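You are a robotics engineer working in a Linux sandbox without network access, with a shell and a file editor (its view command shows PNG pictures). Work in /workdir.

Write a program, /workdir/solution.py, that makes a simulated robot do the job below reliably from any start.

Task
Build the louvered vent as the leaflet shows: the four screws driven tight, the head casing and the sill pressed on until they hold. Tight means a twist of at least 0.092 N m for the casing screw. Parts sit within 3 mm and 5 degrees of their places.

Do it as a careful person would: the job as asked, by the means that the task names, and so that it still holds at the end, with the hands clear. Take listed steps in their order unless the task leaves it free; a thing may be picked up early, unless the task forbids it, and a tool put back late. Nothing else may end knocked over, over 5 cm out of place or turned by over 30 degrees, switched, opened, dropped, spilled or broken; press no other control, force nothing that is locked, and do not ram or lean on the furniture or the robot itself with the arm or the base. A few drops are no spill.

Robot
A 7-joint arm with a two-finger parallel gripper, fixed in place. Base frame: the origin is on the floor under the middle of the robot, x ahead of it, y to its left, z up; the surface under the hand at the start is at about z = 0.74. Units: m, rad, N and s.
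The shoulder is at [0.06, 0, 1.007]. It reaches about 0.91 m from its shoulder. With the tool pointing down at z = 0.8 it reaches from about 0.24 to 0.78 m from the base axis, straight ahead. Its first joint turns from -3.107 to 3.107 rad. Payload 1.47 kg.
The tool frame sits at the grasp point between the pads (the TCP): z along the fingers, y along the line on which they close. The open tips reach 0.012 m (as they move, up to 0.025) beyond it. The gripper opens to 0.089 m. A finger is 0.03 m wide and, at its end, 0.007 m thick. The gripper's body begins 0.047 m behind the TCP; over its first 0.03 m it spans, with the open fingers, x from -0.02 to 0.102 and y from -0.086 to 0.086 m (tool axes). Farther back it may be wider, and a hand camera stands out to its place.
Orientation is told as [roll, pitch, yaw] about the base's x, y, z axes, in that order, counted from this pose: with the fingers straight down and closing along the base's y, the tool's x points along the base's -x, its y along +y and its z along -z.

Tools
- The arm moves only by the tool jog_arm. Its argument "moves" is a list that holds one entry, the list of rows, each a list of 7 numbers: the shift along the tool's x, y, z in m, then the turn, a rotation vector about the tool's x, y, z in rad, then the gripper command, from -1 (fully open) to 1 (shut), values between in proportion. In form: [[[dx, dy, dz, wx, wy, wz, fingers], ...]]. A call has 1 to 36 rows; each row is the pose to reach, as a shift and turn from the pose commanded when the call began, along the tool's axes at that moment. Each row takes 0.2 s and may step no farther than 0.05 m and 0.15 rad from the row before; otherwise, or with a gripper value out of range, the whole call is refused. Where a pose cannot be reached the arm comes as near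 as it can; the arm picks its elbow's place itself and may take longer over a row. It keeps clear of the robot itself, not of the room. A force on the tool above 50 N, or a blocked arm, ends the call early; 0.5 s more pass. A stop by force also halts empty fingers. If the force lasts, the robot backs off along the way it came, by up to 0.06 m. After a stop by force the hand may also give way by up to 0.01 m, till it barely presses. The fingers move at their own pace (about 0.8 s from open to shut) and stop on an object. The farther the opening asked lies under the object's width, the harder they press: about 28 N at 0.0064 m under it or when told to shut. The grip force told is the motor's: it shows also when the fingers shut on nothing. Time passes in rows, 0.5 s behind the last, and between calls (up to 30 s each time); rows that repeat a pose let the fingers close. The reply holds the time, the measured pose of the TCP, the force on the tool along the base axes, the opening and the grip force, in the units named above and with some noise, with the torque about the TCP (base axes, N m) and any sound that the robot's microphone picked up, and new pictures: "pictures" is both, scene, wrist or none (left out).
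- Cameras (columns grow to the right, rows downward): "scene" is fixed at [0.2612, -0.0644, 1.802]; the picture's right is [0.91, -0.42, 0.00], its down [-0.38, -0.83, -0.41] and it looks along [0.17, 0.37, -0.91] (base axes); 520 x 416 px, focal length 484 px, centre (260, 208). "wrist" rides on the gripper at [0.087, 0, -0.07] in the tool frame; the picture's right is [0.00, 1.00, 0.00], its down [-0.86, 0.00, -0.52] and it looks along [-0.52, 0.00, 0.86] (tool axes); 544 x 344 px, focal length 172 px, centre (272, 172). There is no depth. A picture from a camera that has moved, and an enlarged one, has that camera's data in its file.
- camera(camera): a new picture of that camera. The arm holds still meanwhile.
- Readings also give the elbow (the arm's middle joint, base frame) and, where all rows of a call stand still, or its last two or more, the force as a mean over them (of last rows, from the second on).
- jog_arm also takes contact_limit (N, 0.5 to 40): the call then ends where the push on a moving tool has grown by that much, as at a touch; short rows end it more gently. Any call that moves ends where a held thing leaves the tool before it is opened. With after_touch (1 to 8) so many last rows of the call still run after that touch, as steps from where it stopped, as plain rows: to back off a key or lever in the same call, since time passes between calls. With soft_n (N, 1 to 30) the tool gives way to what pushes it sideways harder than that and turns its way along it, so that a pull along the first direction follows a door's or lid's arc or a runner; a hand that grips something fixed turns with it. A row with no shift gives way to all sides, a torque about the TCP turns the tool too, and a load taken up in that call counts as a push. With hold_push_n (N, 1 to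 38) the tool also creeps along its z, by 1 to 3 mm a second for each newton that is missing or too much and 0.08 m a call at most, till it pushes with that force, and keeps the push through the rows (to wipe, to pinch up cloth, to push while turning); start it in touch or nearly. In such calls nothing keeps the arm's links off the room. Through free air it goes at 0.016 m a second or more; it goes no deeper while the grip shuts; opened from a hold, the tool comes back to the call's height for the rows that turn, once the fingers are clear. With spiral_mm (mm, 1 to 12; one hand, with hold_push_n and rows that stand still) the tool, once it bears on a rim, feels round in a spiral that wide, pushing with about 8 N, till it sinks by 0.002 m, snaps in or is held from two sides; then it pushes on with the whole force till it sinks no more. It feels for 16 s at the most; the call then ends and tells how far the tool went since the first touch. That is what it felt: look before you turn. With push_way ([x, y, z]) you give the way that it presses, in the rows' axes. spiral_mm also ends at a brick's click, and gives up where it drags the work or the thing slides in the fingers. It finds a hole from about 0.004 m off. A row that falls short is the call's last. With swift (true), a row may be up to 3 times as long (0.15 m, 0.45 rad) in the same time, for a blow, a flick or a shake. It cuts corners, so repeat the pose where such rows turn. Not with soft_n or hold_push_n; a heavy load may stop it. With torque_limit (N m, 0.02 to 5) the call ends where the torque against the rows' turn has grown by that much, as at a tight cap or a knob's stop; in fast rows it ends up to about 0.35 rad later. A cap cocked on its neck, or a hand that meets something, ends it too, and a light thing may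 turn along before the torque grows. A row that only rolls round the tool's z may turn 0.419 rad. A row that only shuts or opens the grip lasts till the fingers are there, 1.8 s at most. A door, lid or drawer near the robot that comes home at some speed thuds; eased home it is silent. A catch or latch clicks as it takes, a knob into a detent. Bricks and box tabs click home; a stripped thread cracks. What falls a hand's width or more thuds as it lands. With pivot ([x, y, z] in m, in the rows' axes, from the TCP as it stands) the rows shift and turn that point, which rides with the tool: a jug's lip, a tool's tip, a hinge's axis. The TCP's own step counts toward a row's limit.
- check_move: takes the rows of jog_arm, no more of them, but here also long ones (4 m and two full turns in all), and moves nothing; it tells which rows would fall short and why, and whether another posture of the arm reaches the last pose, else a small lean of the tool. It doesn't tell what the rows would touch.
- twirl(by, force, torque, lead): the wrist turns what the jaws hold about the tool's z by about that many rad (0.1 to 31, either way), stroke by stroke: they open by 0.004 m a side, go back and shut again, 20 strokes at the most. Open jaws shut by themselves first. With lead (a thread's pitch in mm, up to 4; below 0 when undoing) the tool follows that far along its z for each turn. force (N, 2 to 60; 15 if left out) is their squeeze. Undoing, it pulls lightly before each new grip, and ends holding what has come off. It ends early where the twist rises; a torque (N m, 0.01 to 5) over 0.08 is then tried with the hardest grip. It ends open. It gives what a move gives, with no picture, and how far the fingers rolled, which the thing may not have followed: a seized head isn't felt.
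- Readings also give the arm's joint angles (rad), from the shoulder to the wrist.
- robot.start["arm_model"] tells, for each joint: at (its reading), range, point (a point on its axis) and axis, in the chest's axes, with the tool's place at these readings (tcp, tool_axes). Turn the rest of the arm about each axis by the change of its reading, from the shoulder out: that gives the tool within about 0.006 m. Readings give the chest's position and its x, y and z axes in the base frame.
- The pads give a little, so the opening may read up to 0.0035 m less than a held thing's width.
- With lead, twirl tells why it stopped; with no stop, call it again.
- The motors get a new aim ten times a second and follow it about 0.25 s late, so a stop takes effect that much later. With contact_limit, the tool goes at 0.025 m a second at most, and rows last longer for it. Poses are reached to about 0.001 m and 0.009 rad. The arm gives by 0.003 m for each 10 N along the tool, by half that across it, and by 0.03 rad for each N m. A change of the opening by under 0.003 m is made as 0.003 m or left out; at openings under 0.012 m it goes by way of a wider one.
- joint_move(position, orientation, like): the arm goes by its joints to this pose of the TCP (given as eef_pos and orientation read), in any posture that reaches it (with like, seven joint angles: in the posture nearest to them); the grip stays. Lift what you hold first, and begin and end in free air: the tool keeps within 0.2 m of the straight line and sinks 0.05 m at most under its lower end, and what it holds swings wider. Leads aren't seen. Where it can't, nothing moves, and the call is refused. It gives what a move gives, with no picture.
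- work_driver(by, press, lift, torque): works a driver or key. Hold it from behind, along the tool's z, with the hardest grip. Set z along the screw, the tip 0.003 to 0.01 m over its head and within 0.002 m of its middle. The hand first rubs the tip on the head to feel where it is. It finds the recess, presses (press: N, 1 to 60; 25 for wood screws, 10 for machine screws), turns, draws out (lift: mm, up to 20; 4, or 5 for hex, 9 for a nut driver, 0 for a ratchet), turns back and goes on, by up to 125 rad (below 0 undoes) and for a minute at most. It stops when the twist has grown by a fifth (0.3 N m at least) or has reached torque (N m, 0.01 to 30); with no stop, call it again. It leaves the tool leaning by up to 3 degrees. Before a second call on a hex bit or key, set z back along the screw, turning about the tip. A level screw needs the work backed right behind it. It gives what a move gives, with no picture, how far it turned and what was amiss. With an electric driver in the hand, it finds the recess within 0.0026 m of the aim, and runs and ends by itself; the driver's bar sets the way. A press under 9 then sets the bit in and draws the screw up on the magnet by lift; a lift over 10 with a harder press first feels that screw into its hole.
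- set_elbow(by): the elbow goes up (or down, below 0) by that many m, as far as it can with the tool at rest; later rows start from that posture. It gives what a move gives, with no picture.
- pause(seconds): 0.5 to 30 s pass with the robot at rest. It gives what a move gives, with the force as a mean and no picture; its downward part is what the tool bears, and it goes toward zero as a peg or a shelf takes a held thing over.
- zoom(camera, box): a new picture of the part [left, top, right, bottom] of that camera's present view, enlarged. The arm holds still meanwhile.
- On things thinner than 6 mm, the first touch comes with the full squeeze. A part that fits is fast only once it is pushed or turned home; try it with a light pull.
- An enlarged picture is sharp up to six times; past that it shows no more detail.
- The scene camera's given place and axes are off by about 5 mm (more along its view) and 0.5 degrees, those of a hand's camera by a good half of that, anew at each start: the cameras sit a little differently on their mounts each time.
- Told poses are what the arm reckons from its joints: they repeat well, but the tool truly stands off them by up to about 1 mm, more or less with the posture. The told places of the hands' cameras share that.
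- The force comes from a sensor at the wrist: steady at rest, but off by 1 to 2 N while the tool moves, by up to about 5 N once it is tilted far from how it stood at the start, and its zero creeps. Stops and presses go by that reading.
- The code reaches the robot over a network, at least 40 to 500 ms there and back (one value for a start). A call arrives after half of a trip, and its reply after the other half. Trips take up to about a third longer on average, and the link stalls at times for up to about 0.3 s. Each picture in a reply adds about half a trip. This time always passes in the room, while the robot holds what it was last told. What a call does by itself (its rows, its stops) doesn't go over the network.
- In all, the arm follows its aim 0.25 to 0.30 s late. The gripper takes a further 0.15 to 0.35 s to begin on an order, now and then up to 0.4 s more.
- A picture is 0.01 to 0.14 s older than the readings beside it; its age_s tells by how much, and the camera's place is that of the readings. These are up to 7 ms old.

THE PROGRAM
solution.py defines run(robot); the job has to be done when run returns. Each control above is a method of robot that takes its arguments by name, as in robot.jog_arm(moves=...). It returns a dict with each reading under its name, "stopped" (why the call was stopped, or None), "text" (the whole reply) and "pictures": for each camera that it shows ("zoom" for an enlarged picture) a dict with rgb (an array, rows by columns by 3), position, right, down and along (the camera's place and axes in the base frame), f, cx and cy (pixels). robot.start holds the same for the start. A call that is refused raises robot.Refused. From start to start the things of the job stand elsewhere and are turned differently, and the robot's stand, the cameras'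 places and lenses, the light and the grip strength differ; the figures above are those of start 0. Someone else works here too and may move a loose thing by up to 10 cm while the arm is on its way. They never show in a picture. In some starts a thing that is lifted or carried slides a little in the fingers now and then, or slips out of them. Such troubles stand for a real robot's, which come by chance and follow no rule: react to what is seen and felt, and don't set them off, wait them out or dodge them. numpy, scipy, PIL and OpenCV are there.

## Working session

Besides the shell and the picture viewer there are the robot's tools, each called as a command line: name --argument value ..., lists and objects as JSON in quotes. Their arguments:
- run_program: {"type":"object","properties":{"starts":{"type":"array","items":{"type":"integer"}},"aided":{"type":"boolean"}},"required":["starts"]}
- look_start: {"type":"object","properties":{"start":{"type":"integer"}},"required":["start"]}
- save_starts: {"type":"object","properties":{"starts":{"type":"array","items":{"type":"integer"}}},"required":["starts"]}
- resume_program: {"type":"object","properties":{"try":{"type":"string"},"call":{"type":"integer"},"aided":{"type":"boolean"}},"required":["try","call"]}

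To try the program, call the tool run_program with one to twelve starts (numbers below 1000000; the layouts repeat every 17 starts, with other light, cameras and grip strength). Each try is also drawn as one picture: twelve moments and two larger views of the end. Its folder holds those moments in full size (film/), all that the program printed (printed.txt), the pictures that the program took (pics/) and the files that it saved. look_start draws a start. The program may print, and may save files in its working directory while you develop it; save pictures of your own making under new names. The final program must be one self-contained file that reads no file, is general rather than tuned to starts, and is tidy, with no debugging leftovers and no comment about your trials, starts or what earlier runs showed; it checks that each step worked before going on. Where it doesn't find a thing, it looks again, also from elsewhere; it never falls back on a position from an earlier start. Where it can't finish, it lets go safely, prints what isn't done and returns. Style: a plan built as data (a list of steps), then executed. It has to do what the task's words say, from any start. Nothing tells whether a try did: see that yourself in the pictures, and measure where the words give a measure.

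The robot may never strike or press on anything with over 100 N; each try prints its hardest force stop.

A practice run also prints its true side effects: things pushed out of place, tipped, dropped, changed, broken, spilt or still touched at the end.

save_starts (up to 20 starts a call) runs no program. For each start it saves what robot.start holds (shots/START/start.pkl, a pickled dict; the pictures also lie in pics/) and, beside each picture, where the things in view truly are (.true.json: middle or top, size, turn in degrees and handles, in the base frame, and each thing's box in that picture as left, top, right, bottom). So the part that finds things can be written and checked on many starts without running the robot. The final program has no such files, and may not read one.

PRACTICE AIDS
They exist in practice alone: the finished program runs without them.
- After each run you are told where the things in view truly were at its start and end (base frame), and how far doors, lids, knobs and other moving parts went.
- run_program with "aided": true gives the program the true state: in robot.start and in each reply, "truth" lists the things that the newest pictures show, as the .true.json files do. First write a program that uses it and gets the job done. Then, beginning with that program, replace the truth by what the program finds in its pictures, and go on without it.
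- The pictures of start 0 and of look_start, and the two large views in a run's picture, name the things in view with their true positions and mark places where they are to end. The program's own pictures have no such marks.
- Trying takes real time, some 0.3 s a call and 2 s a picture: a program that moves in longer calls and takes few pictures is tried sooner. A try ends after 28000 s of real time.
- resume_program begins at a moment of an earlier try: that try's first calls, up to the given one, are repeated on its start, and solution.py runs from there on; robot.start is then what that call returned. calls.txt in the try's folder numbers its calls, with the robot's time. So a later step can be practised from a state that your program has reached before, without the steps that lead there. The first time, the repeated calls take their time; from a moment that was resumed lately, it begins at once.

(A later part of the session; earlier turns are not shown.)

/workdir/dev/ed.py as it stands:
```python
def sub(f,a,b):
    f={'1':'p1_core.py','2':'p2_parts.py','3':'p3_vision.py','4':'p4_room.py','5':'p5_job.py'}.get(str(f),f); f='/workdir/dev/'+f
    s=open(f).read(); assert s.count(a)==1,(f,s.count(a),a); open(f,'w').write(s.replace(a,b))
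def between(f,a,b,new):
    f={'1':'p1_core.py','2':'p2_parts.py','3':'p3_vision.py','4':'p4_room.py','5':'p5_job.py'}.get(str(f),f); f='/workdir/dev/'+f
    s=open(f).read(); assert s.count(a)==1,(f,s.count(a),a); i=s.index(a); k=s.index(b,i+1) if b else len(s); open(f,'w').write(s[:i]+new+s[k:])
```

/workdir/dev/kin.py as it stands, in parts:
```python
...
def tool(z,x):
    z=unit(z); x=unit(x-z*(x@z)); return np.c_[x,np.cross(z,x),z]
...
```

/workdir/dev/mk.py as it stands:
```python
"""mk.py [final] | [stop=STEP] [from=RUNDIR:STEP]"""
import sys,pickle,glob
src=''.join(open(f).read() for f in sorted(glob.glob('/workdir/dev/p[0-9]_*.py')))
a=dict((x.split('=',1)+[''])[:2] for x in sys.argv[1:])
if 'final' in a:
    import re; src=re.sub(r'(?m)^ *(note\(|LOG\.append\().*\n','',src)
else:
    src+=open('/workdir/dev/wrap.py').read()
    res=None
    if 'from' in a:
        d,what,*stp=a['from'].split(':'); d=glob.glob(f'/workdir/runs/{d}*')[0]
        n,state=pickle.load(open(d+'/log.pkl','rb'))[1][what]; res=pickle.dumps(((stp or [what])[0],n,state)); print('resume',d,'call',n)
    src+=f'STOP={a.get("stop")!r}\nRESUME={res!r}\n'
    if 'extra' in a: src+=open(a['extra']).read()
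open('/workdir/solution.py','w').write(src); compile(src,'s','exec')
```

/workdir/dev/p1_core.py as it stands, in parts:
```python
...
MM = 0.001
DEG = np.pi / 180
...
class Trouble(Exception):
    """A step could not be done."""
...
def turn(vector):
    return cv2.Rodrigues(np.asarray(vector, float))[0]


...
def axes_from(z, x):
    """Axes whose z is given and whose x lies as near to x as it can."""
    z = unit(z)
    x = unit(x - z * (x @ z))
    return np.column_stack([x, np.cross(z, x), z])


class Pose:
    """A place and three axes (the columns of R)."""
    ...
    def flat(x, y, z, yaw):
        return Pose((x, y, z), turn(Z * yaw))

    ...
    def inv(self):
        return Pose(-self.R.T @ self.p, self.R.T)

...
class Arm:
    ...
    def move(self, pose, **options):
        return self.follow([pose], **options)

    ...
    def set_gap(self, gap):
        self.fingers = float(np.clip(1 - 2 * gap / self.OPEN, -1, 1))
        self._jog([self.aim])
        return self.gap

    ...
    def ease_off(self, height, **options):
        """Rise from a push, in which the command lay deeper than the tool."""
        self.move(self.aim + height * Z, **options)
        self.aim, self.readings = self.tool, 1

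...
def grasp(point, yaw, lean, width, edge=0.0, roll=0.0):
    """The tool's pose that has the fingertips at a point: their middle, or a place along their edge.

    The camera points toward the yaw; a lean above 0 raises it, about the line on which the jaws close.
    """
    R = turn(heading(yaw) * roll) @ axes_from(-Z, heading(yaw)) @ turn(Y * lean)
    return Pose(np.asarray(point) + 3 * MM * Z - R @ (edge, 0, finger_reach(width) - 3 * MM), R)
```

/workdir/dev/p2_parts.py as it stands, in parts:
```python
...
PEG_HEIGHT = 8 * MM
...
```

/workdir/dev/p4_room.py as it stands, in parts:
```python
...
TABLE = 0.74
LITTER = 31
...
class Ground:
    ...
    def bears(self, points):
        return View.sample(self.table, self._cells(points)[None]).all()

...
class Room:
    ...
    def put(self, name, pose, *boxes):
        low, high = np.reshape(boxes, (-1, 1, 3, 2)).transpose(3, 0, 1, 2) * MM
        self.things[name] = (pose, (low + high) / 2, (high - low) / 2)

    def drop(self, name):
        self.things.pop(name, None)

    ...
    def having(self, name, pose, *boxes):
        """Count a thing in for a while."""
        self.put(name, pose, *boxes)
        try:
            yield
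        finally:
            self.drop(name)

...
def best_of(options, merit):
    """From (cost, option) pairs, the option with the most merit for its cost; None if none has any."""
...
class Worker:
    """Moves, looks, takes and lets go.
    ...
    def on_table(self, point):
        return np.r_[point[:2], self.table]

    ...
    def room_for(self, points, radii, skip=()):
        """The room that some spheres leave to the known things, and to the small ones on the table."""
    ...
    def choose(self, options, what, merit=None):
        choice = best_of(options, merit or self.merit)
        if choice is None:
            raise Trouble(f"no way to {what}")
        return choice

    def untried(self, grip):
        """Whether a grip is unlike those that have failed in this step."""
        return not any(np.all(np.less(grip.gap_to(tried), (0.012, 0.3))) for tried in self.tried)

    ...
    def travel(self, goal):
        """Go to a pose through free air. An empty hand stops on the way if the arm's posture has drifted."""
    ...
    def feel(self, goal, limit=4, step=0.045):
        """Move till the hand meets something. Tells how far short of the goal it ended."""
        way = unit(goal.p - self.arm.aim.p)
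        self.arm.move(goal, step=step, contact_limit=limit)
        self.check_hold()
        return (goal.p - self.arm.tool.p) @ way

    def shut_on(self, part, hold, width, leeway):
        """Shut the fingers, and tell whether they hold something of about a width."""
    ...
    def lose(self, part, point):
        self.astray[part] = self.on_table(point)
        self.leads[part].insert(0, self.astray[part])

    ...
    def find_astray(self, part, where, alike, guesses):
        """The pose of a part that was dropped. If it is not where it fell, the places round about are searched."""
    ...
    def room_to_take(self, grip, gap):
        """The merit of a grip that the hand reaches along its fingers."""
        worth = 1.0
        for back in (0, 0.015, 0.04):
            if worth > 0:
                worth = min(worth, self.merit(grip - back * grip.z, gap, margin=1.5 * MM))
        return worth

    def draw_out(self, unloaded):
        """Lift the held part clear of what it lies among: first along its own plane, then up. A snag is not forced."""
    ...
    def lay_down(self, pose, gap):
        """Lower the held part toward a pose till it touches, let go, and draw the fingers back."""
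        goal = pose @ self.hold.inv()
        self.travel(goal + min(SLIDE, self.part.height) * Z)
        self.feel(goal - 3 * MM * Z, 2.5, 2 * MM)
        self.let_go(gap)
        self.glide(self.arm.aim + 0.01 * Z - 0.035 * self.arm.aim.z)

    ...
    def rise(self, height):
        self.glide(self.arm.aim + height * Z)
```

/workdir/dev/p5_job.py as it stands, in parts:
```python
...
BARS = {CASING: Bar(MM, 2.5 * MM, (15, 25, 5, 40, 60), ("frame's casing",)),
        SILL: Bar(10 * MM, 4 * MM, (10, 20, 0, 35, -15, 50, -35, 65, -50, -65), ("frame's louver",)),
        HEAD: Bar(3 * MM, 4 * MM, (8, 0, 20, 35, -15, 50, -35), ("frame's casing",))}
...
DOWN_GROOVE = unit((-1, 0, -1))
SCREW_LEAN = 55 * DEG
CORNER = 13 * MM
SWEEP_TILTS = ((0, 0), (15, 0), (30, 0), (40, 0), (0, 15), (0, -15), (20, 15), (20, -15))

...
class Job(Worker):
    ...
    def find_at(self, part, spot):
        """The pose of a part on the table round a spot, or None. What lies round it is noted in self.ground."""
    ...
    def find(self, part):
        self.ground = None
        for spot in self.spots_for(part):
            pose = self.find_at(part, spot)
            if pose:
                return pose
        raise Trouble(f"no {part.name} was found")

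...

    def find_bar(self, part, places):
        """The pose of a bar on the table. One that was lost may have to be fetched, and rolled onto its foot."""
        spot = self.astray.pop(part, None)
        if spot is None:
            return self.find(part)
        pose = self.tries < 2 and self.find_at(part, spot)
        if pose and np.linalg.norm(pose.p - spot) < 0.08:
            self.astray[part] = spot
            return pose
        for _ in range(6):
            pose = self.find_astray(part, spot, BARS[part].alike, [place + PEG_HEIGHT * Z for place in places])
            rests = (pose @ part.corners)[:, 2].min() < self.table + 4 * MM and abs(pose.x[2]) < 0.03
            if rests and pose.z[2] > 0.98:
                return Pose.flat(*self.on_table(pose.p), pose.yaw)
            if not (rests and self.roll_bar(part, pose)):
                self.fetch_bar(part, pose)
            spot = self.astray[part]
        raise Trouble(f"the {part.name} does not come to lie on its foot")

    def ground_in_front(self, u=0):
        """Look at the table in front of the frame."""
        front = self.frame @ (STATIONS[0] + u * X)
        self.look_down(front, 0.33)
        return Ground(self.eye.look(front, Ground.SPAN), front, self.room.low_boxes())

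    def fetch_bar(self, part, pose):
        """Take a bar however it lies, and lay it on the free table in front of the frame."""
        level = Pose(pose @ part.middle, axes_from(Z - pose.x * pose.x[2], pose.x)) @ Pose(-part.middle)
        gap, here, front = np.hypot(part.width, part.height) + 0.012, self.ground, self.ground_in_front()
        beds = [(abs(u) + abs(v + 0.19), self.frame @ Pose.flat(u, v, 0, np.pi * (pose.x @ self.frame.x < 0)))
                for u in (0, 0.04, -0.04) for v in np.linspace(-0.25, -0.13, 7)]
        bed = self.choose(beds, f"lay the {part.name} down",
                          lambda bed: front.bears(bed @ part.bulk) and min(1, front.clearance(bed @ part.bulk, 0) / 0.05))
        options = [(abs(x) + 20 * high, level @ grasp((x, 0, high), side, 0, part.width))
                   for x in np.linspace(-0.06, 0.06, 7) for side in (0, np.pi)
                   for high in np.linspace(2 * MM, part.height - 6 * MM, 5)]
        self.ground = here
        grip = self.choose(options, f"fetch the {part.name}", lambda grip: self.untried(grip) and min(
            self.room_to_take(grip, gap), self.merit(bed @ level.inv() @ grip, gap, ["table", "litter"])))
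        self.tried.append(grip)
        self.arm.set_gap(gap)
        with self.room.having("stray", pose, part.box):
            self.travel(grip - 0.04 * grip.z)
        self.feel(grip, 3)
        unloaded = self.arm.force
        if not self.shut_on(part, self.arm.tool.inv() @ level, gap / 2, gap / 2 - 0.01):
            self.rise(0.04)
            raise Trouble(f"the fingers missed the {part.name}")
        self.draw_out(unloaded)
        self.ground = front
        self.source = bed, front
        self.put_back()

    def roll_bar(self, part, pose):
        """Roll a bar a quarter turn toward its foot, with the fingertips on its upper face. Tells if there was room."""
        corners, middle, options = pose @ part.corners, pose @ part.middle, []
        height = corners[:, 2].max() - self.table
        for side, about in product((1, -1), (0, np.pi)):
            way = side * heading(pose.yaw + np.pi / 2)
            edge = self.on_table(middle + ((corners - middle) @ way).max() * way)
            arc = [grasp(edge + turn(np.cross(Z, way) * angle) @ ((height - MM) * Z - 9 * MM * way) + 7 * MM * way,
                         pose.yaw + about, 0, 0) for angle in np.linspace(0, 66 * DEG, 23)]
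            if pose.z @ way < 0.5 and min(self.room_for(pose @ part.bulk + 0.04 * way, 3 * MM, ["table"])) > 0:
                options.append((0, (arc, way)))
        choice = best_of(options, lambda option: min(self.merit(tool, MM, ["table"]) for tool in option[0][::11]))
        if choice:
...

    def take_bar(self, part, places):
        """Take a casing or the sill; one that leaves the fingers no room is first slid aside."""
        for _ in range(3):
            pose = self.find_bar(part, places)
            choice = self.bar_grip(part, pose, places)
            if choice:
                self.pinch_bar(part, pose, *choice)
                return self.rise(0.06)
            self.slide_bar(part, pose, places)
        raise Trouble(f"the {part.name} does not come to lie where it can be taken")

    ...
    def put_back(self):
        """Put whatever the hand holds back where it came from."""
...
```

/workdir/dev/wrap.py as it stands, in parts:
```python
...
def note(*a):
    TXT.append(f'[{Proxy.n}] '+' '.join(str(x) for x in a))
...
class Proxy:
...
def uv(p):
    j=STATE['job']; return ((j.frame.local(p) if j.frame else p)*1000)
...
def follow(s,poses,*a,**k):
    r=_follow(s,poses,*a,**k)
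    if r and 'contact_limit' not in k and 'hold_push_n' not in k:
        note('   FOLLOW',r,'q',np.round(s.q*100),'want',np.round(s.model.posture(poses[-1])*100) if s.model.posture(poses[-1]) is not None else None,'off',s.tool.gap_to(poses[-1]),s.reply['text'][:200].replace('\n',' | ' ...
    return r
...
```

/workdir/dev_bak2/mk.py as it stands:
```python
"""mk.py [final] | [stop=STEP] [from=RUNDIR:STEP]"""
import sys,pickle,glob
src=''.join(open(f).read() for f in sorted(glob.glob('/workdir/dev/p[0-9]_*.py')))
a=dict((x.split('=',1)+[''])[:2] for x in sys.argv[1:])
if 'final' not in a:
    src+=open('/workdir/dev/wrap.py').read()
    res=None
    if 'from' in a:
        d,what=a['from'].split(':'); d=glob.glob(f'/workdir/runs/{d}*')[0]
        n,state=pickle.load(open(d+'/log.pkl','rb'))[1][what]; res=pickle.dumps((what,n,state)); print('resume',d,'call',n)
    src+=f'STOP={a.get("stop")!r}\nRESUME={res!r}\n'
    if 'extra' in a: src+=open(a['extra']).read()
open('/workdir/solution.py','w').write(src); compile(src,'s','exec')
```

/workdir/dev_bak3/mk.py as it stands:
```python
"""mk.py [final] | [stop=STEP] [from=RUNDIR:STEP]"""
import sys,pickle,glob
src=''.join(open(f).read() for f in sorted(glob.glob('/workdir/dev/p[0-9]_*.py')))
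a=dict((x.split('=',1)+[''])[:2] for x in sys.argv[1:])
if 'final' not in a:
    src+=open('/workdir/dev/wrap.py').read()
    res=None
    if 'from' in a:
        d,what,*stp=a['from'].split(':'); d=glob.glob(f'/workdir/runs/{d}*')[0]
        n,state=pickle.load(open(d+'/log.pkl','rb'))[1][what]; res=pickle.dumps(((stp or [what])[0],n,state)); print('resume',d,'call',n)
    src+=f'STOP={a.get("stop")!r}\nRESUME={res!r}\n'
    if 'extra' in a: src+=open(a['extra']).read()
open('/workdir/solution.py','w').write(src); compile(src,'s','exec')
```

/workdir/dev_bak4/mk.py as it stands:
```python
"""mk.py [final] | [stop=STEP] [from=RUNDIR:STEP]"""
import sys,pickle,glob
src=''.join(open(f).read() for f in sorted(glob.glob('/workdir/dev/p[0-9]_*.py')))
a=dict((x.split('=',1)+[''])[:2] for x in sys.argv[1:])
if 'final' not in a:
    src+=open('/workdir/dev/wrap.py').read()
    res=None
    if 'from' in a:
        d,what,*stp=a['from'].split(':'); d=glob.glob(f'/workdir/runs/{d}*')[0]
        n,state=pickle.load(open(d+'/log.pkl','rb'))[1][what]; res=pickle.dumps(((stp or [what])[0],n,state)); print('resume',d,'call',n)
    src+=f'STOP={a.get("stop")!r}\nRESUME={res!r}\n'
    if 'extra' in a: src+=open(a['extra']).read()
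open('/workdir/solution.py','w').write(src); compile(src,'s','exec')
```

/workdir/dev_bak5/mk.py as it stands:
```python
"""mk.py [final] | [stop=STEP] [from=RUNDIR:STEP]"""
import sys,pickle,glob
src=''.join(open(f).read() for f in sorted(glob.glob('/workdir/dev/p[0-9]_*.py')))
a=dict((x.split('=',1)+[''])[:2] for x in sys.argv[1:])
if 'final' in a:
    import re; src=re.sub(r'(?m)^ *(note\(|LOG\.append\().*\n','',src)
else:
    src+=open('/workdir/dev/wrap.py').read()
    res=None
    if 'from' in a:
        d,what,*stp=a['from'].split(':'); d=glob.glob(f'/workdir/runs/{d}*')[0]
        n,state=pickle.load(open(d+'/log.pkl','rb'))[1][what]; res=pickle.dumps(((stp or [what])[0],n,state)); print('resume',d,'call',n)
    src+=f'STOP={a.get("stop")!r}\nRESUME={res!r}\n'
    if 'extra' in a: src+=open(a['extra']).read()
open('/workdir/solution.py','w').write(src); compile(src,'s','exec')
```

```bash
cd /workdir/dev; cat p1_core.py p2_parts.py
```

```text
from collections import defaultdict, namedtuple
from contextlib import contextmanager, suppress
from itertools import product

import cv2
import numpy as np
from scipy import ndimage
from scipy.optimize import least_squares
from scipy.spatial.transform import Rotation

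X, Y, Z = np.eye(3)
MM = 0.001
DEG = np.pi / 180
TOOL_DOWN = np.diag([-1.0, 1.0, -1.0])


class Trouble(Exception):
    """A step could not be done."""


# ---------------------------------------------------------------- geometry

def unit(v):
    v = np.asarray(v, float)
    return v / np.linalg.norm(v)


def turn(vector):
    return cv2.Rodrigues(np.asarray(vector, float))[0]


def turn_of(R):
    return Rotation.from_matrix(R).as_rotvec()


def turn_between(a, b):
    """The rotation vector of the least turn that takes one unit vector to another."""
    axis = np.cross(a, b)
    sine = np.linalg.norm(axis)
    return axis * np.arctan2(sine, a @ b) / max(sine, 1e-12)


def heading(yaw):
    return np.array([np.cos(yaw), np.sin(yaw), 0.0])


def axes_from(z, x):
    """Axes whose z is given and whose x lies as near to x as it can."""
    z = unit(z)
    x = unit(x - z * (x @ z))
    return np.column_stack([x, np.cross(z, x), z])


class Pose:
    """A place and three axes (the columns of R)."""

    def __init__(self, p=(0, 0, 0), R=np.eye(3)):
        self.p, self.R = np.array(p, float), np.array(R, float)

    @staticmethod
    def flat(x, y, z, yaw):
        return Pose((x, y, z), turn(Z * yaw))

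    def __matmul__(self, other):
        if isinstance(other, Pose):
            return Pose(self.p + self.R @ other.p, self.R @ other.R)
        return self.p + np.asarray(other, float) @ self.R.T

    def __add__(self, shift):
        return Pose(self.p + shift, self.R)

    def __sub__(self, shift):
        return Pose(self.p - shift, self.R)

    def inv(self):
        return Pose(-self.R.T @ self.p, self.R.T)

    def local(self, points):
        return (np.asarray(points, float) - self.p) @ self.R

    def toward(self, other, share):
        spin = turn_of(self.R.T @ other.R)
        return Pose(self.p + share * (other.p - self.p), self.R @ turn(share * spin))

    def gap_to(self, other):
        """The distance and the angle between two poses."""
        return np.linalg.norm(other.p - self.p), np.linalg.norm(turn_of(self.R.T @ other.R))

    x = property(lambda self: self.R[:, 0])
    y = property(lambda self: self.R[:, 1])
    z = property(lambda self: self.R[:, 2])
    yaw = property(lambda self: np.arctan2(self.R[1, 0], self.R[0, 0]))


# ---------------------------------------------------------------- the arm

class Kinematics:
    """The arm's joints, as robot.start tells them."""

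    def __init__(self, start):
        model = start["arm_model"]
        chest = Pose(start["chest position"], np.array(start["chest axes"]).T)
        self.at = np.array(model["at"])
        self.low, self.high = np.array(model["range"]).T
        self.points = chest @ np.array(model["point"])
        self.axes = np.array([chest.R @ unit(a) for a in model["axis"]])
        tool_axes = Rotation.from_matrix(np.array(model["tool_axes"]).T).as_matrix()
        self.tool = chest @ Pose(model["tcp"], tool_axes)
        self.shoulder = self.points[1]

    def outward(self, point):
        """The yaw of the way from the shoulder to a point."""
        return np.arctan2(point[1] - self.shoulder[1], point[0] - self.shoulder[0])

    def forward(self, q):
        """The tool's pose, and a point and the axis of each joint."""
        R, t = np.eye(3), np.zeros(3)
        points, axes = np.empty((7, 3)), np.empty((7, 3))
        for i in range(7):
            points[i], axes[i] = R @ self.points[i] + t, R @ self.axes[i]
            step = turn(self.axes[i] * (q[i] - self.at[i]))
            t = t + R @ (self.points[i] - step @ self.points[i])
            R = R @ step
        return Pose(t, R) @ self.tool, points, axes

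    def solve(self, pose, q, rounds=40):
        """Joint angles near q for a pose, the elbow up; None if there are none."""
        q = np.array(q, float)
        free = [0, 1, 3, 4, 5, 6]
        q[2] = 0.0
        for _ in range(rounds):
            tool, points, axes = self.forward(q)
            miss = np.r_[pose.p - tool.p, 0.3 * cv2.Rodrigues(pose.R @ tool.R.T)[0].ravel()]
            if np.linalg.norm(miss) < 1e-4:
                q[6] = (q[6] + np.pi) % (2 * np.pi) - np.pi
                return q
            J = np.r_[np.cross(axes, tool.p - points).T, 0.3 * axes.T][:, free]
            step = np.linalg.solve(J.T @ J + 2e-5 * np.eye(6), J.T @ miss)
            q[free] += step * min(1.0, 0.5 / np.abs(step).max())
            q[3] = max(q[3], 0.42)
        return None

    def posture(self, pose):
        """The joint angles of the arm's usual posture at a pose, or None."""
        wrist = pose.p - 0.25 * pose.z
        if np.linalg.norm(wrist - self.shoulder) > 0.73:
            return None
        q = np.array([self.outward(wrist), 0.5, 0.0, 1.5, 0.0, 1.1, 0.0])
        tool = self.forward(q)[0]
        q[6] = np.arctan2(pose.x @ tool.y, pose.x @ tool.x)
        return self.solve(pose, q)

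    def ease(self, q):
        """How far a posture is from the arm's limits, in rad; below 0 it is out of reach."""
        if q is None:
            return -1.0
        return min((q - self.low).min(), (self.high - q).min(), q[3] - 0.55, (self.high[3] - q[3]) / 2,
                   q[5] - 0.15, 1.9 - abs(q[4]))


class Arm:
    """Moves the tool by poses in the base frame."""

    OPEN = 0.089

    def __init__(self, robot):
        self.robot = robot
        self.model = Kinematics(robot.start)
        self.fingers, self.sounds = -1.0, []
        self._read(robot.start)
        self.aim, self.readings = self.tool, 1

    def _read(self, reply):
        self.reply = reply
        R = Rotation.from_euler("xyz", reply["orientation"]).as_matrix() @ TOOL_DOWN
        self.tool = Pose(reply["eef_pos"], R)
        self.q = np.array(reply["joint angles"])
        self.force = np.array(reply["force"])
        self.moment = np.array(reply["moment"])
        self.gap = reply["finger_gap"]
        self.sounds += [line for line in reply.get("text", "").splitlines() if line.startswith("heard")]

    def _jog(self, poses, **options):
        """One call. Rows count from the commanded pose, which is tracked in self.aim."""
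        rows = []
        for pose in poses:
            step = self.aim.inv() @ pose
            rows.append([*map(float, step.p), *map(float, turn_of(step.R)), self.fingers])
        before = self.aim
        self._read(self.robot.jog_arm(moves=[rows], **options))
        distance, angle = self.tool.gap_to(poses[-1])
        yielding = "hold_push_n" in options or "soft_n" in options
        if self.reply["stopped"] and not yielding and "contact_limit" in options:
            way = poses[-1].p - before.p
            share = (self.tool.p - before.p) @ way / max(way @ way, 1e-12)
            self.aim = before.toward(poses[-1], np.clip(share, 0, 1))
            self.readings = min(self.readings, 4)
        elif self.reply["stopped"] or yielding or distance > 0.008 or angle > 0.06:
            self.aim, self.readings = self.tool, 1
        else:
            self.aim = poses[-1]
        return self.reply["stopped"]

    def follow(self, poses, step=0.045, spin=0.14, hold=0, **options):
        """Go through the poses on straight lines. Tells why the arm was stopped, or None."""
        rows, last = [], self.aim
        for pose in poses:
            distance, angle = last.gap_to(pose)
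            count = max(1, int(np.ceil(max(distance / step, angle / spin) - 1e-6)))
            rows += [last.toward(pose, (k + 1) / count) for k in range(count)]
            last = pose
        rows += [last] * hold
        while rows:
            count, spun = 1, 0.0
            while count < min(36, len(rows)) and spun < 2.5:
                spun += rows[count - 1].gap_to(rows[count])[1]
                count += 1
            stopped = self._jog(rows[:count], **options)
            if stopped or self.aim.gap_to(rows[count - 1])[0] > 1e-4:
                return stopped or "fell short"
            rows = rows[count:]
        return None

    def move(self, pose, **options):
        return self.follow([pose], **options)

    def glide(self, poses, **options):
        """A move through free air, whose end also refines the tracked command."""
        stopped = self.follow(poses, **options)
        if stopped:
            raise Trouble(f"the arm was stopped on its way: {stopped}")
        self.readings = min(self.readings + 1, 8)
        self.aim = self.aim.toward(self.tool, 1 / self.readings)

    def unwinding(self):
        """The postures by which the arm regains its usual one; none if it has not drifted from it."""
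        usual = self.model.posture(self.aim)
        if usual is None or np.abs(self.q - usual).max() < 0.6:
            return []
        return np.linspace(self.q, usual, 12)

    def unwind(self):
        orientation = Rotation.from_matrix(self.aim.R @ TOOL_DOWN).as_euler("xyz")
        with suppress(self.robot.Refused):
            self._read(self.robot.joint_move(position=self.aim.p.tolist(), orientation=orientation.tolist(),
                                             like=self.model.posture(self.aim).tolist()))
            self.aim, self.readings = self.tool, 1

    def set_gap(self, gap):
        self.fingers = float(np.clip(1 - 2 * gap / self.OPEN, -1, 1))
        self._jog([self.aim])
        return self.gap

    def rest(self, seconds=0.5):
        self._read(self.robot.pause(seconds=seconds))
        return self.force

    def heard(self, sound):
        """Whether a sound was heard since self.sounds was last cleared."""
        return any(sound in line for line in self.sounds)

    def bear_down(self, force, rows, **options):
        self.move(self.aim, hold=rows, hold_push_n=force, push_way=(self.aim.R.T @ -Z).tolist(), **options)

    def ease_off(self, height, **options):
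        """Rise from a push, in which the command lay deeper than the tool."""
        self.move(self.aim + height * Z, **options)
        self.aim, self.readings = self.tool, 1

    def raised(self, pose, height):
        """A pose lifted to a height, and drawn in toward the shoulder as far as the reach demands."""
        inward = unit((self.model.shoulder - pose.p) * (1, 1, 0))
        for draw in np.arange(0, 0.2, 0.02):
            raised = pose + max(0, height - pose.p[2]) * Z + draw * inward
            if raised.gap_to(pose)[0] < 1e-6 or self.model.ease(self.model.posture(raised)) > 0.05:
                return raised
        return pose + max(0, height - pose.p[2]) * Z

    def routes(self, start, goal, height, level):
        """The ways from above one pose to above another: by the joints, or straight with the load kept level."""
        first, last = self.raised(start, height), self.raised(goal, height)
        q0, q1 = self.model.posture(first), self.model.posture(last)
        if q0 is None or q1 is None:
            return
        if start is self.aim:
            q0[6] += 2 * np.pi * np.round((self.q[6] - q0[6]) / (2 * np.pi))
        distance = first.gap_to(last)[0]
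        if not level:
            count = max(1, int(np.abs(q1 - q0).max() / 0.1), int(distance / 0.04))
            yield [first, *(self.model.forward(q0 + (q1 - q0) * k / count)[0] for k in range(1, count)), last]
            return
        change = last.R @ first.R.T
        tilt = turn_between(change[2], Z)
        nearest = Pose(R=change @ turn(-tilt)).yaw
        for twist in (nearest, nearest - np.copysign(2 * np.pi, nearest)):
            count = max(1, int(np.hypot(twist, np.linalg.norm(tilt)) / 0.11), int(distance / 0.025))
            way = [Pose(first.p + share * (last.p - first.p), turn(share * twist * Z) @ turn(share * tilt) @ first.R)
                   for share in np.linspace(0, 1, count + 1)]
            postures = [q0] + [self.model.posture(pose) for pose in way[1:]]
            if all(self.model.ease(q) > 0 for q in postures[1:-1]) and np.abs(np.diff(postures, axis=0)).max() < 0.5:
                yield way


def finger_reach(gap):
    """How far the fingertips reach beyond the TCP."""
    return (25 - 13 * (gap / Arm.OPEN) ** 2.5) * MM


def hand_blocks(gap):
    """The corners of the two fingers and of the palm, in the tool's axes."""
    finger = np.array([(x * MM, gap / 2 + y * MM, finger_reach(gap) - back * MM)
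                       for x in (-16, 16) for y, back in ((0, 0), (8, 0), (0, 60), (22, 60))])
    palm = np.array([(x, y, z) for x in (-28, 30) for y in (-75, 75) for z in (-45, -90)]) * MM
    return finger, finger * (1, -1, 1), palm


def hand_spheres(gap):
    """The hand as spheres in the tool's axes: rows of x, y, z and radius."""
    inner, tip, knuckle = gap / MM / 2, finger_reach(gap) / MM, 48 + 26 * gap / Arm.OPEN
    half = [(x, inner + 3.5, tip - back, 3.5) for x in (-12.5, -6, 0, 6, 12.5) for back in (3.5, 12, 22)]
    half += [(x, inner + 9, tip - back, 4) for x in (-4, 4) for back in (10, 17, 25, 34)]
    half += [(x, y, z, radius) for x in (-7, 7) for y, z, radius in (
        (inner + 8, tip - 48, 9), ((inner + 8 + knuckle) / 2, -36, 11), (knuckle, -45, 12), (knuckle, -62, 12))]
    half += [(x, y, z, 14) for x in (-14, 16) for y in (12, 38) for z in (-59, -80)]
    half += [(-42, 8, -94, 14), (-42, 8, -121, 14), (0, 13, -110, 40), (0, 13, -145, 40), (0, 0, -190, 50),
             (0, 0, -247, 65), (55, 0, -100, 18), (91, 0, -84, 23), (91, 0, -102, 23)]
    return np.r_[half, np.array(half) * (1, -1, 1, 1)] * MM


def grasp(point, yaw, lean, width, edge=0.0, roll=0.0):
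    """The tool's pose that has the fingertips at a point: their middle, or a place along their edge.

    The camera points toward the yaw; a lean above 0 raises it, about the line on which the jaws close.
    """
    R = turn(heading(yaw) * roll) @ axes_from(-Z, heading(yaw)) @ turn(Y * lean)
    return Pose(np.asarray(point) + 3 * MM * Z - R @ (edge, 0, finger_reach(width) - 3 * MM), R)


# ---------------------------------------------------------------- the parts

# Each material's tone as it differs from the table's: log(red / green), log(blue / green) and
# log(green); then how far the hue and the brightness may stray.
MATERIALS = {
    "table": ((0.0, 0.0, -0.2), 0.055, 1.0),
    "pine": ((0.24, -0.13, 0.45), 0.07, 0.35),
    "cream": ((0.17, -0.02, 0.45), 0.06, 0.4),
    "dark": ((0.39, -0.13, -0.55), 0.11, 0.9),
    "slat": ((0.52, -0.2, -0.1), 0.11, 0.7),
    "steel": ((0.14, 0.1, -0.2), 0.07, 2.0),
    "orange": ((0.85, -0.55, -0.2), 0.33, 1.0),
    "blue": ((-0.35, 0.65, -0.5), 0.3, 1.0),
}


def rectangle(x0, x1, y0, y1):
    return np.array([(x0, y0), (x1, y0), (x1, y1), (x0, y1)]) * MM


def circle(radius, x=0, y=0):
    angles = np.linspace(0, 2 * np.pi, 16, endpoint=False)
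    return (np.c_[np.cos(angles), np.sin(angles)] * radius + (x, y)) * MM


def upright(outline, *heights):
    """The corners of an outline in x and y, set at some heights (mm)."""
    return np.array([(x, y, z * MM) for x, y in outline for z in heights])


def lengthwise(section, *places):
    """The corners of a section in y and z, set at some places along x (mm)."""
    return np.array([(x * MM, y, z) for y, z in section for x in places])


def rounded_box(half, radius, bottom, top):
    """The corners of a square bar with rounded edges (mm)."""
    angles = np.linspace(0, np.pi / 2, 4)
    rings = []
    for angle in angles:
        quarter = (np.c_[np.cos(angles), np.sin(angles)] * np.cos(angle) * radius + half - radius) * MM
        inset = radius * (1 - np.sin(angle))
        rings += [upright(quarter * signs, bottom + inset, top - inset)
                  for signs in ((1, 1), (-1, 1), (-1, -1), (1, -1))]
    return np.vstack(rings)


class Part:
    """A part in its own axes: x along it, z up, the origin under its middle.

    pieces: (material, corners) of convex pieces, whose outlines are fitted to pictures.
    holes: (material, rim) of holes in it.
    faces: (material, height, outlines, margin) of top faces, by which it is searched for.
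    """

    def __init__(self, name, size, pieces, faces=(), holes=()):
        self.name, self.pieces, self.faces, self.holes = name, pieces, faces, holes
        self.length, self.width, self.height = np.array(size) * MM
        self.corners = np.vstack([corners for _, corners in pieces])
        low, high = self.corners.min(0), self.corners.max(0)
        low[2] = min(low[2], 0)
        self.middle, self.half = (low + high) / 2, (high - low) / 2
        self.flips = [Pose(self.middle, turn(np.pi * axis)) @ Pose(-self.middle) for axis in (0 * Z, Z, X, Y)]
        self.box = np.c_[low, high].ravel() / MM
        self.bulk = self.grid(0.025)

    def restings(self, pose, table):
        """The poses in which the part may rest on the table, along the line on which it lies."""
        x, y, _ = pose @ self.middle
        return [Pose.flat(x, y, table + self.half[2 - quarter % 2], pose.yaw + about)
                @ Pose(R=turn(X * quarter * np.pi / 2)) @ Pose(-self.middle)
                for quarter in range(4) for about in (0, np.pi)]

    def grid(self, spacing):
        """Points that fill the part's box."""
        ticks = [np.linspace(-half, half, 2 + int(2 * half / spacing)) for half in self.half]
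        return self.middle + np.stack(np.meshgrid(*ticks), -1).reshape(-1, 3)


FRAME_HEIGHT = 50 * MM
SCREW_HOLES = np.array([(u, v, 50) for v in (74, -74) for u in (-105, 105)]) * MM
HOLE_SHADE = 0.7 * MM
PEGS = [(u, side * v) for u, v in ((-156, 30), (-50, 74), (50, 74), (156, 45)) for side in (1, -1)]
FRAME_BOXES = [*((u - 3, u + 3, v - 3, v + 3, 50, 58) for u, v in PEGS),
               *((-165, 165, v - 9, v + 9, 0, 50) for v in (-73, 73)),
               *((u - 9, u + 9, -82, 82, 0, 50) for u in (-156, 156)),
               *((-157, 157, v - 8, v + 8, 0, 11) for v in (-89.5, 89.5)),
               *((u - 8, u + 8, -74, 74, 0, 11) for u in (-173, 173))]
GROOVE_MOUTHS = (23.65 + 28 * (np.arange(9) - 4)) * MM
GROOVE_LENGTH = 62.8 * MM
RACK_SLOTS = 28 * (np.arange(9) - 4) * MM
RACK_BOXES = [(-80, 80, -135, 135, 0, 4), (-80, -67.5, -135, 135, 0, 25), (67.5, 80, -135, 135, 0, 25),
              *((-80, 80, max(y - 10, -135), min(y + 10, 135), 0, 25) for y in range(-126, 127, 28))]
RACK_HEIGHT = 25 * MM
SLAT_FOOT = 5 * MM
PEG_HEIGHT = 8 * MM
END_PEGS = 156 * MM
KEYSTONE = np.array([(-11, -20.5), (11, -20.5), (16.5, 20.5), (-16.5, 20.5)]) * MM
SCREW_HEAD = Pose((0, 0, 4.5 * MM), turn(Y * 5.5 * DEG))
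SCREW_TIP = SCREW_HEAD @ Pose((26.2 * MM, 0, 0))
SCREW_STANDS = 15 * MM
DRIVER_FOOT = 7 * MM
STAND_HEIGHT = 70 * MM
CROSS = [rectangle(-6, 6, -1.2, 1.2), rectangle(-1.2, 1.2, -6, 6)]
HAND_DRIVER_FACES = [("not blue", 197, CROSS, 4)]
BIT_SIDE = np.array([(0, 0.5), (7.1, 3), (15, 3)]) * MM

FRAME = Part("frame", (330, 164, 50), [("pine", upright(rectangle(-165, 165, -82, 82), 50))], [
    ("pine", 50, [rectangle(-165, 165, -82, -64), rectangle(-165, 165, 64, 82),
                  rectangle(-165, -147, -82, 82), rectangle(147, 165, -82, 82)], 14)])
SLAT = Part("slat", (131, 7, 58), [
    ("slat", np.r_[lengthwise(rectangle(-3.5, 3.5, 7, 51), -65.5, 65.5),
                   lengthwise(rectangle(-3.5, 3.5, 3, 55), -63.5, 63.5),
                   lengthwise(rectangle(-1.2, 1.2, 0, 58), -62.2, 62.2)])])
SLOTTED = np.r_[SLAT.corners[SLAT.corners[:, 2] > 0.02] + SLAT_FOOT * Z, upright(rectangle(-65.5, 65.5, -3.5, 3.5), 25)]
RACK = Part("rack", (131, 231, 63), [("slat", SLOTTED + y * Y) for y in RACK_SLOTS],
            [("slat", 45, [rectangle(-68, 68, y - 6, y + 6) for y in RACK_SLOTS / MM], 16)])
CASING = Part("side casing", (287, 32, 13),
              [("cream", upright(rectangle(-143.5, 143.5, -16, 16), 0, 13))],
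              [("cream", 11, [rectangle(-143.5, 143.5, -16, 16)], 8)],
              [("cream", upright(circle(2.7, x), 13)) for x in (-105, 105)])
SILL = Part("sill", (196, 23, 27),
            [("dark", np.r_[upright(rectangle(-98, 98, -11.5, 11.5), 0, 22.5),
                            upright(rectangle(-98, 98, -7, 7), 27)])],
            [("dark", 18, [rectangle(-98, 98, -12, 12)], 12)])
HEAD = Part("head casing", (196, 41, 30),
            [("cream", np.r_[upright(rectangle(-80, 80, -19.75, 19.75), 0),
                             upright(rectangle(-98, 98, -19.75, 19.75), 16)]),
             ("cream", upright(rectangle(-98, 98, 14.75, 19.75), 16, 26)),
             ("dark", upright(KEYSTONE, 16, 30))],
            [("cream", 16, [rectangle(-98, -17, -20, 20), rectangle(17, 98, -20, 20)], 8),
             ("dark", 27, [KEYSTONE], 6)])
SCREW = Part("screw", (28.5, 9, 9),
             [("not table", SCREW_HEAD @ np.r_[lengthwise(circle(2.5), -2.9), lengthwise(circle(3.8), -1.3, 2.3)]),
              ("not table", SCREW_HEAD @ np.r_[lengthwise(circle(1.8), 2, 24.5), lengthwise(circle(1), 26.2)])],
             [(material, 3.5, [rectangle(-2.3, 2.3, -4.2, 4.2), rectangle(0, 26, -2, 2)], 4)
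              for material in ("thin steel", "not table")])
STANDING_HEAD = Part("screw head", (9, 9, 15), [("not cream", upright(circle(4.4), 10.5, 13.5))])
DRIVER = Part("driver", (42, 42, 220), [("orange", rounded_box(21, 6.5, 112.7, 220))],
              [("not orange", 227, CROSS, 6), ("orange", 227, [rectangle(-18, 18, -18, 18)], 14)])
DRIVER_BOX = (-22, 22, -22, 22, 60, 221)
```

```bash
cd /workdir/dev; sed -i 's/^VARS=.*/VARS=[(9,3,55,20),(16,4,55,20),(16,4,55,20),(19,4,60,20),(19,4,60,20),(13,2,55,12),(13,2,55,12),(13,7,55,20),(13,7,55,20),(16,8,60,12),(16,8,60,12)]/' x_r.py; python3 mk.py "from=066_start61:set the sill on:sill" extra=x_r.py; grep RESULT /workdir/runs/075*/log.txt | cut -c1-200
```

```text
resume /workdir/runs/066_start61 call 534
[558] RESULT None -> 0 [   2. -190.   11.]
[568] RESULT ((9, 3, 55, 20), 0, array([   1., -190.]), (np.float64(-1.3), array([-0.2,  0. , -0.8]), np.float64(-6.3))) -> 90 [   1. -202.    9.]
[577] RESULT ((9, 3, 55, 20), 90, array([  -1., -202.]), (np.float64(-1.7), array([-0.2, -0.2, -1.3]), np.float64(-5.7))) -> 90 [   1. -205.    9.]
[587] RESULT ((9, 3, 55, 20), 90, array([  -1., -203.]), (np.float64(-1.6), array([-0.4, -0.4, -1.7]), np.float64(-14.7))) -> 90 [   2. -209.    9.]
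[596] RESULT ((9, 3, 55, 20), 90, array([  -1., -208.]), (np.float64(-1.5), array([-0.3, -0.5, -1.3]), np.float64(-13.5))) -> 90 [   2. -214.    9.]
[606] RESULT ((13, 4, 55, 20), 90, array([  -0., -213.]), (np.float64(-1.6), array([-1. , -1.3,  3.4]), np.float64(-2.2))) -> 90 [   0. -180.    9.]
[616] RESULT ((13, 4, 55, 20), 90, array([  -3., -179.]), (np.float64(-1.3), array([ 0.2, -0.4, -1.1]), np.float64(-12.1))) -> 90 [   0. -175.    9.]
[626] RESULT ((13, 4, 55, 20), 90, array([   2., -173.]), (np.float64(-1.6), array([ 0.1, -0.6, -1.4]), np.float64(-18.2))) -> 90 [   0. -171.    9.]
[636] RESULT ((13, 4, 55, 20), 90, array([   2., -169.]), (np.float64(-1.6), array([ 0. , -0.7, -1.1]), np.float64(-17.2))) -> 90 [  -0. -164.    9.]
[645] RESULT ((6, 4, 50, 20), 90, array([   2., -163.]), (np.float64(-3.6), array([0.9, 2.1, 4.3]), np.float64(-21.1))) -> 90 [   0. -163.    9.]
[656] RESULT ((6, 4, 50, 20), 90, array([  -2., -162.]), (np.float64(-2.8), array([ 0. , -0.6, -0.9]), np.float64(-19.5))) -> 90 [  -0. -154.    9.]
[665] RESULT ((6, 4, 50, 20), 90, array([  -2., -154.]), (np.float64(-3.3), array([1.7, 1.7, 5.3]), np.float64(-20.8))) -> 90 [   0. -154.    9.]
[675] RESULT ((6, 4, 50, 20), 90, array([  -2., -154.]), (np.float64(-2.7), array([1.5, 1.3, 3.7]), np.float64(-21.0))) -> 90 [   0. -154.    9.]
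[685] RESULT ((9, 4, 55, 8), 90, array([   2., -152.]), (np.float64(-1.5), array([-0.4, -0.4, -1. ]), np.float64(-10.6))) -> 90 [   0. -148.    9.]
[695] RESULT ((9, 4, 55, 8), 90, array([  -2., -147.]), (np.float64(-1.4), array([-0.3, -0.8, -0.8]), np.float64(-11.1))) -> 90 [   0. -144.    9.]
[705] RESULT ((9, 4, 55, 8), 90, array([  -2., -142.]), (np.float64(-1.5), array([-0.2, -0.6, -1. ]), np.float64(-10.0))) -> 90 [  -0. -142.    9.]
[715] RESULT ((9, 4, 55, 8), 90, array([   2., -141.]), (np.float64(-1.5), array([-0.3, -0.5, -1.1]), np.float64(-10.7))) -> 90 [  -0. -136.    9.]
```

resume_program --try "066_start61" --call 534 --aided true

```text
start 61: the program ran to its end; ended at 1194 s after 131 calls; force stops 0; side effects: none; picture: runs/076_start61/film.png
truly, at the start (base frame, m): louver slat middle [0.126, 0.479, 0.774], turned 45.0 degrees; louver slat middle [0.146, 0.499, 0.774], turned 45.0 degrees; louver slat middle [0.166, 0.519, 0.774], turned 45.0 degrees; louver slat middle [0.185, 0.539, 0.774], turned 45.0 degrees; louver slat middle [0.205, 0.559, 0.774], turned 45.0 degrees; louver slat middle [0.225, 0.578, 0.774], turned 45.0 degrees; louver slat middle [0.245, 0.598, 0.774], turned 45.0 degrees; louver slat middle [0.265, 0.618, 0.774], turned 45.0 degrees; louver slat middle [0.284, 0.638, 0.774], turned 45.0 degrees; side casing middle [0.333, 0.217, 0.746], turned -48.0 degrees; side casing middle [0.36, 0.293, 0.746], turned -39.0 degrees; head casing middle [0.551, 0.13, 0.755], turned -66.0 degrees; dark sill middle [0.629, 0.05, 0.753], turned -49.0 degrees; casing screw middle [0.609, 0.256, 0.743], turned 42.0 degrees; casing screw middle [0.541, -0.053, 0.743], turned -178.0 degrees; electric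 cross screwdriver middle [0.758, 0.249, 0.899], turned -65.0 degrees
truly, at the end (base frame, m): louver slat middle [0.384, 0.472, 0.767], turned -45.0 degrees; louver slat middle [0.542, 0.314, 0.767], turned -45.0 degrees; louver slat middle [0.522, 0.333, 0.767], turned -45.0 degrees; louver slat middle [0.502, 0.353, 0.767], turned -45.0 degrees; louver slat middle [0.482, 0.373, 0.767], turned -45.0 degrees; louver slat middle [0.463, 0.393, 0.767], turned -45.0 degrees; louver slat middle [0.443, 0.413, 0.767], turned -45.0 degrees; louver slat middle [0.423, 0.432, 0.767], turned -45.0 degrees; louver slat middle [0.404, 0.453, 0.767], turned -45.0 degrees; side casing middle [0.41, 0.341, 0.796], turned -45.0 degrees; side casing middle [0.515, 0.445, 0.796], turned -45.0 degrees; head casing middle [0.551, 0.13, 0.755], turned -66.0 degrees; dark sill middle [0.317, 0.248, 0.751], turned -126.0 degrees; casing screw middle [0.336, 0.415, 0.793], turned 29.0 degrees; casing screw middle [0.485, 0.266, 0.793], turned 14.0 degrees; vent frame middle [0.463, 0.393, 0.769], turned -45.0 degrees
truly, parts that move: way bar (green end pushed in: it drives in; red: o slides from -5 (shut) to 5 (open) mm: 5 at the start, 5 to 5 on the way, 5 at the end
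[665] exit
```

```bash
cd /workdir/dev; grep RESULT /workdir/runs/076*/log.txt | sed 's/np.float64//g; s/array//g' | cut -c1-200
```

```text
[557] RESULT None -> 0 [   1. -191.   11.]
[569] RESULT ((9, 3, 55, 20), 0, ([  -0., -191.]), ((-1.6), ([-0.2, -0.1, -1.2]), (-5.0))) -> 90 [   0. -180.    9.]
[580] RESULT ((16, 4, 55, 20), 90, ([  -3., -180.]), ((-2.0), ([2. , 0.9, 5. ]), (-5.0))) -> 90 [   0. -210.    9.]
[592] RESULT ((16, 4, 55, 20), 90, ([  -2., -210.]), ((-1.6), ([-1.5, -2.2,  5.4]), (-4.8))) -> 90 [  -1. -178.    9.]
[601] RESULT ((19, 4, 60, 20), 90, ([  -4., -176.]), ((-1.5), ([1.6, 1.2, 5.4]), (-6.6))) -> 90 [   4. -215.    9.]
[610] RESULT ((19, 4, 60, 20), 90, ([   2., -215.]), ((-1.7), ([-0.9, -2.2,  4. ]), (-6.5))) -> 90 [  -3. -181.    9.]
[619] RESULT ((13, 2, 55, 12), 90, ([  -7., -180.]), ((-1.6), ([0.8, 1.2, 4.1]), (-2.4))) -> 90 [   2. -212.    9.]
[628] RESULT ((13, 2, 55, 12), 90, ([  -0., -212.]), ((-1.7), ([-0.3, -0.6, -1.4]), (-11.7))) -> 132 [   0. -204.   12.]
[637] RESULT ((13, 7, 55, 20), 132, ([  -1., -198.]), ((-2.3), ([-3.6, -4.4,  7.5]), (-25.3))) -> 90 [   4. -224.    9.]
[646] RESULT ((13, 7, 55, 20), 90, ([   2., -223.]), ((-1.5), ([-6.1, -8.6, 16.5]), (-25.6))) -> 90 [   6. -235.    9.]
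[655] RESULT ((16, 8, 60, 12), 90, ([   4., -234.]), ((-1.5), ([-1. , -2.9,  8.2]), (-3.8))) -> 90 [  -3. -196.    9.]
[665] RESULT ((16, 8, 60, 12), 90, ([  -6., -194.]), ((-1.3), ([-0.3, -0.6, -1.3]), (-24.3))) -> 90 [  -1. -207.    9.]
```

```bash
cd /workdir/dev; cat ed.py; cat > e_.py <<'EOF'
from ed import *
between(5,'    def find_bar(self, part, places):','    def ground_in_front(','''    def find_bar(self, part, places):
        """The pose of a bar on the table. One that was lost may first have to be fetched and set on its foot."""
        spot = self.astray.pop(part, None)
        if spot is None:
            return self.find(part)
        pose = self.tries < 2 and self.find_at(part, spot)
        if pose and np.linalg.norm(pose.p - spot) < 0.08:
            self.astray[part] = spot
            return pose
        for _ in range(5):
            pose = self.find_astray(part, spot, BARS[part].alike, [place + PEG_HEIGHT * Z for place in places])
            if pose.p[2] < self.table + 4 * MM and abs(pose.x[2]) < 0.03 and pose.z[2] > 0.98:
                return Pose.flat(*self.on_table(pose.p), pose.yaw)
            self.fetch_bar(part, pose)
            spot = self.astray[part]
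        raise Trouble(f"the {part.name} does not come to lie on its foot")

''')
between(5,'    def fetch_bar(self, part, pose):','    def take_bar(','''    def fetch_bar(self, part, pose):
        """Take a bar however it lies and lay it in front of the frame. A toppled one is tipped toward its foot."""
        level = Pose(pose @ part.middle, axes_from(Z - pose.x * pose.x[2], pose.x))
        quarters = round(np.arctan2(-pose.z @ level.y, pose.z @ level.z) / (np.pi / 2))
        squared = Pose(R=turn(X * quarters * np.pi / 2)) @ Pose(-part.middle)
        tipped = Pose(R=turn(X * -np.sign(quarters) * TIPPING)) @ squared
        tipped -= (tipped @ part.corners)[:, 2].min() * Z
        held, top = level @ squared, part.half[2 - quarters % 2]
        gap, here, front = np.hypot(part.width, part.height) + 0.012, self.ground, self.ground_in_front()
        beds = [(abs(u) + abs(v + 0.19) + abs(np.sin(yaw)) / 5, self.frame @ Pose.flat(u, v, 0, yaw) @ tipped)
                for u in (0, 0.04, -0.04) for v in np.linspace(-0.25, -0.13, 5) for yaw in np.arange(12) * np.pi / 6]
        self.ground = front
        beds = [(cost, bed) for cost, bed in beds
                if front.bears(bed @ part.bulk) and min(self.room_for(bed @ part.bulk, 0.02, ["table"])) > 0]

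        def bed_for(grip):
            return best_of(beds, lambda bed: self.merit(bed @ held.inv() @ grip, 2 * top + 0.01, ["table"]))

        def merit(grip):
            self.ground = here
            worth = self.untried(grip) and self.room_to_take(grip, gap)
            self.ground = front
            return worth if worth > 0 and bed_for(grip) else -1.0

        options = [(abs(x) + 20 * abs(depth - (7 * MM if quarters else top)),
                    level @ grasp((x, 0, top - depth), side, 0, part.width))
                   for x in (0, 0.035, -0.035, 0.06, -0.06) for side in (0, np.pi) for depth in (7 * MM, top)]
        grip = self.choose(options, f"fetch the {part.name}", merit)
        bed, self.ground = bed_for(grip), here
        self.tried.append(grip)
        self.arm.set_gap(gap)
        with self.room.having("stray", pose, part.box):
            self.travel(grip - 0.04 * grip.z)
        self.feel(grip, 3)
        unloaded = self.arm.force
        if not self.shut_on(part, self.arm.tool.inv() @ held, gap / 2, gap / 2 - 0.01):
            self.rise(0.04)
            raise Trouble(f"the fingers missed the {part.name}")
        self.draw_out(unloaded)
        self.source = bed, front
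        self.put_back()
        self.tried.clear()

''')
sub(5,'SCREW_LEAN = 55 * DEG\n','SCREW_LEAN = 55 * DEG\nTIPPING = 56 * DEG\n')
EOF
cp -r /workdir/dev /workdir/dev_bak6; python3 e_.py
cat > x_t.py <<'EOF'
def roll(s,part,pose,way,d,push,end,n):
    corners=pose@part.corners; middle=pose@part.middle
    edge=s.on_table(middle+((corners-middle)@way).max()*way)
    arm=(corners[:,2].max()-s.table)*Z-d*MM*way
    path=[edge+turn(np.cross(Z,way)*a*DEG)@arm+7*MM*way for a in np.linspace(0,end,n)]
    yaw=s.choose([(0,pose.yaw),(0,pose.yaw+np.pi)],'roll',lambda yaw:s.merit(grasp(path[0],yaw,0,0),MM,['table','litter']))
    poses=[grasp(p,yaw,0,0) for p in path]
    s.arm.set_gap(0)
    s.travel(poses[0]+0.02*Z)
    short=s.feel(poses[0]-5*MM*Z,2,2*MM)-5*MM
    s.arm.follow([p+short*Z for p in poses[1:]],hold_push_n=push)
    s.arm.move(s.arm.aim+0.012*way+0.004*Z)
    s.arm.ease_off(0.04)
_tv=Worker.travel
def tv(s,goal):
    f=TOPPLE.get(STATE['what'])
    if s.part and f is not None:
        del TOPPLE[STATE['what']]
        u,v,n,yaw=f; part=s.part
        pose=s.frame@Pose.flat(u*MM,v*MM,0,yaw*DEG)
        s.room.drop('litter'); s.ground=None
        pose=max([pose@flip for flip in s.part.flips[:2]],key=lambda p:s.merit(p@s.hold.inv(),skip=['table']))
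        s.lay_down(pose,part.width+0.012)
        roll(s,part,pose,pose.y*n,9,3,55,20)
        s.room.put('litter', Pose(TABLE * Z), (-2000, 2000, -2000, 2000, -500, LITTER))
        s.lose(part,pose.p); s.tries=2; raise Trouble('toppled on purpose')
    _tv(s,goal)
Worker.travel=tv
_sv=Worker.survey
def sv(s,part,*a):
    r=_sv(s,part,*a); note('TRUE',[(uv(np.array(t['centre'])).round(),t['yaw'],t['tilt']) for t in Proxy.truth or [] if part.name in t['name']], r and np.round(s.frame.R.T@r.z,1)); return r
Worker.survey=sv
_fb=Job.find_bar
def fb(s,part,places):
    if part in s.astray: s.tries=max(2,s.tries)
    return _fb(s,part,places)
Job.find_bar=fb
TOPPLE={'sill':(0,-190,1,0)}
EOF
python3 mk.py "from=066_start61:set the sill on:sill" "stop=head casing" extra=x_t.py
```

```text
def sub(f,a,b):
    f={'1':'p1_core.py','2':'p2_parts.py','3':'p3_vision.py','4':'p4_room.py','5':'p5_job.py'}.get(str(f),f); f='/workdir/dev/'+f
    s=open(f).read(); assert s.count(a)==1,(f,s.count(a),a); open(f,'w').write(s.replace(a,b))
def between(f,a,b,new):
    f={'1':'p1_core.py','2':'p2_parts.py','3':'p3_vision.py','4':'p4_room.py','5':'p5_job.py'}.get(str(f),f); f='/workdir/dev/'+f
    s=open(f).read(); assert s.count(a)==1,(f,s.count(a),a); i=s.index(a); k=s.index(b,i+1) if b else len(s); open(f,'w').write(s[:i]+new+s[k:])
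resume /workdir/runs/066_start61 call 534
```

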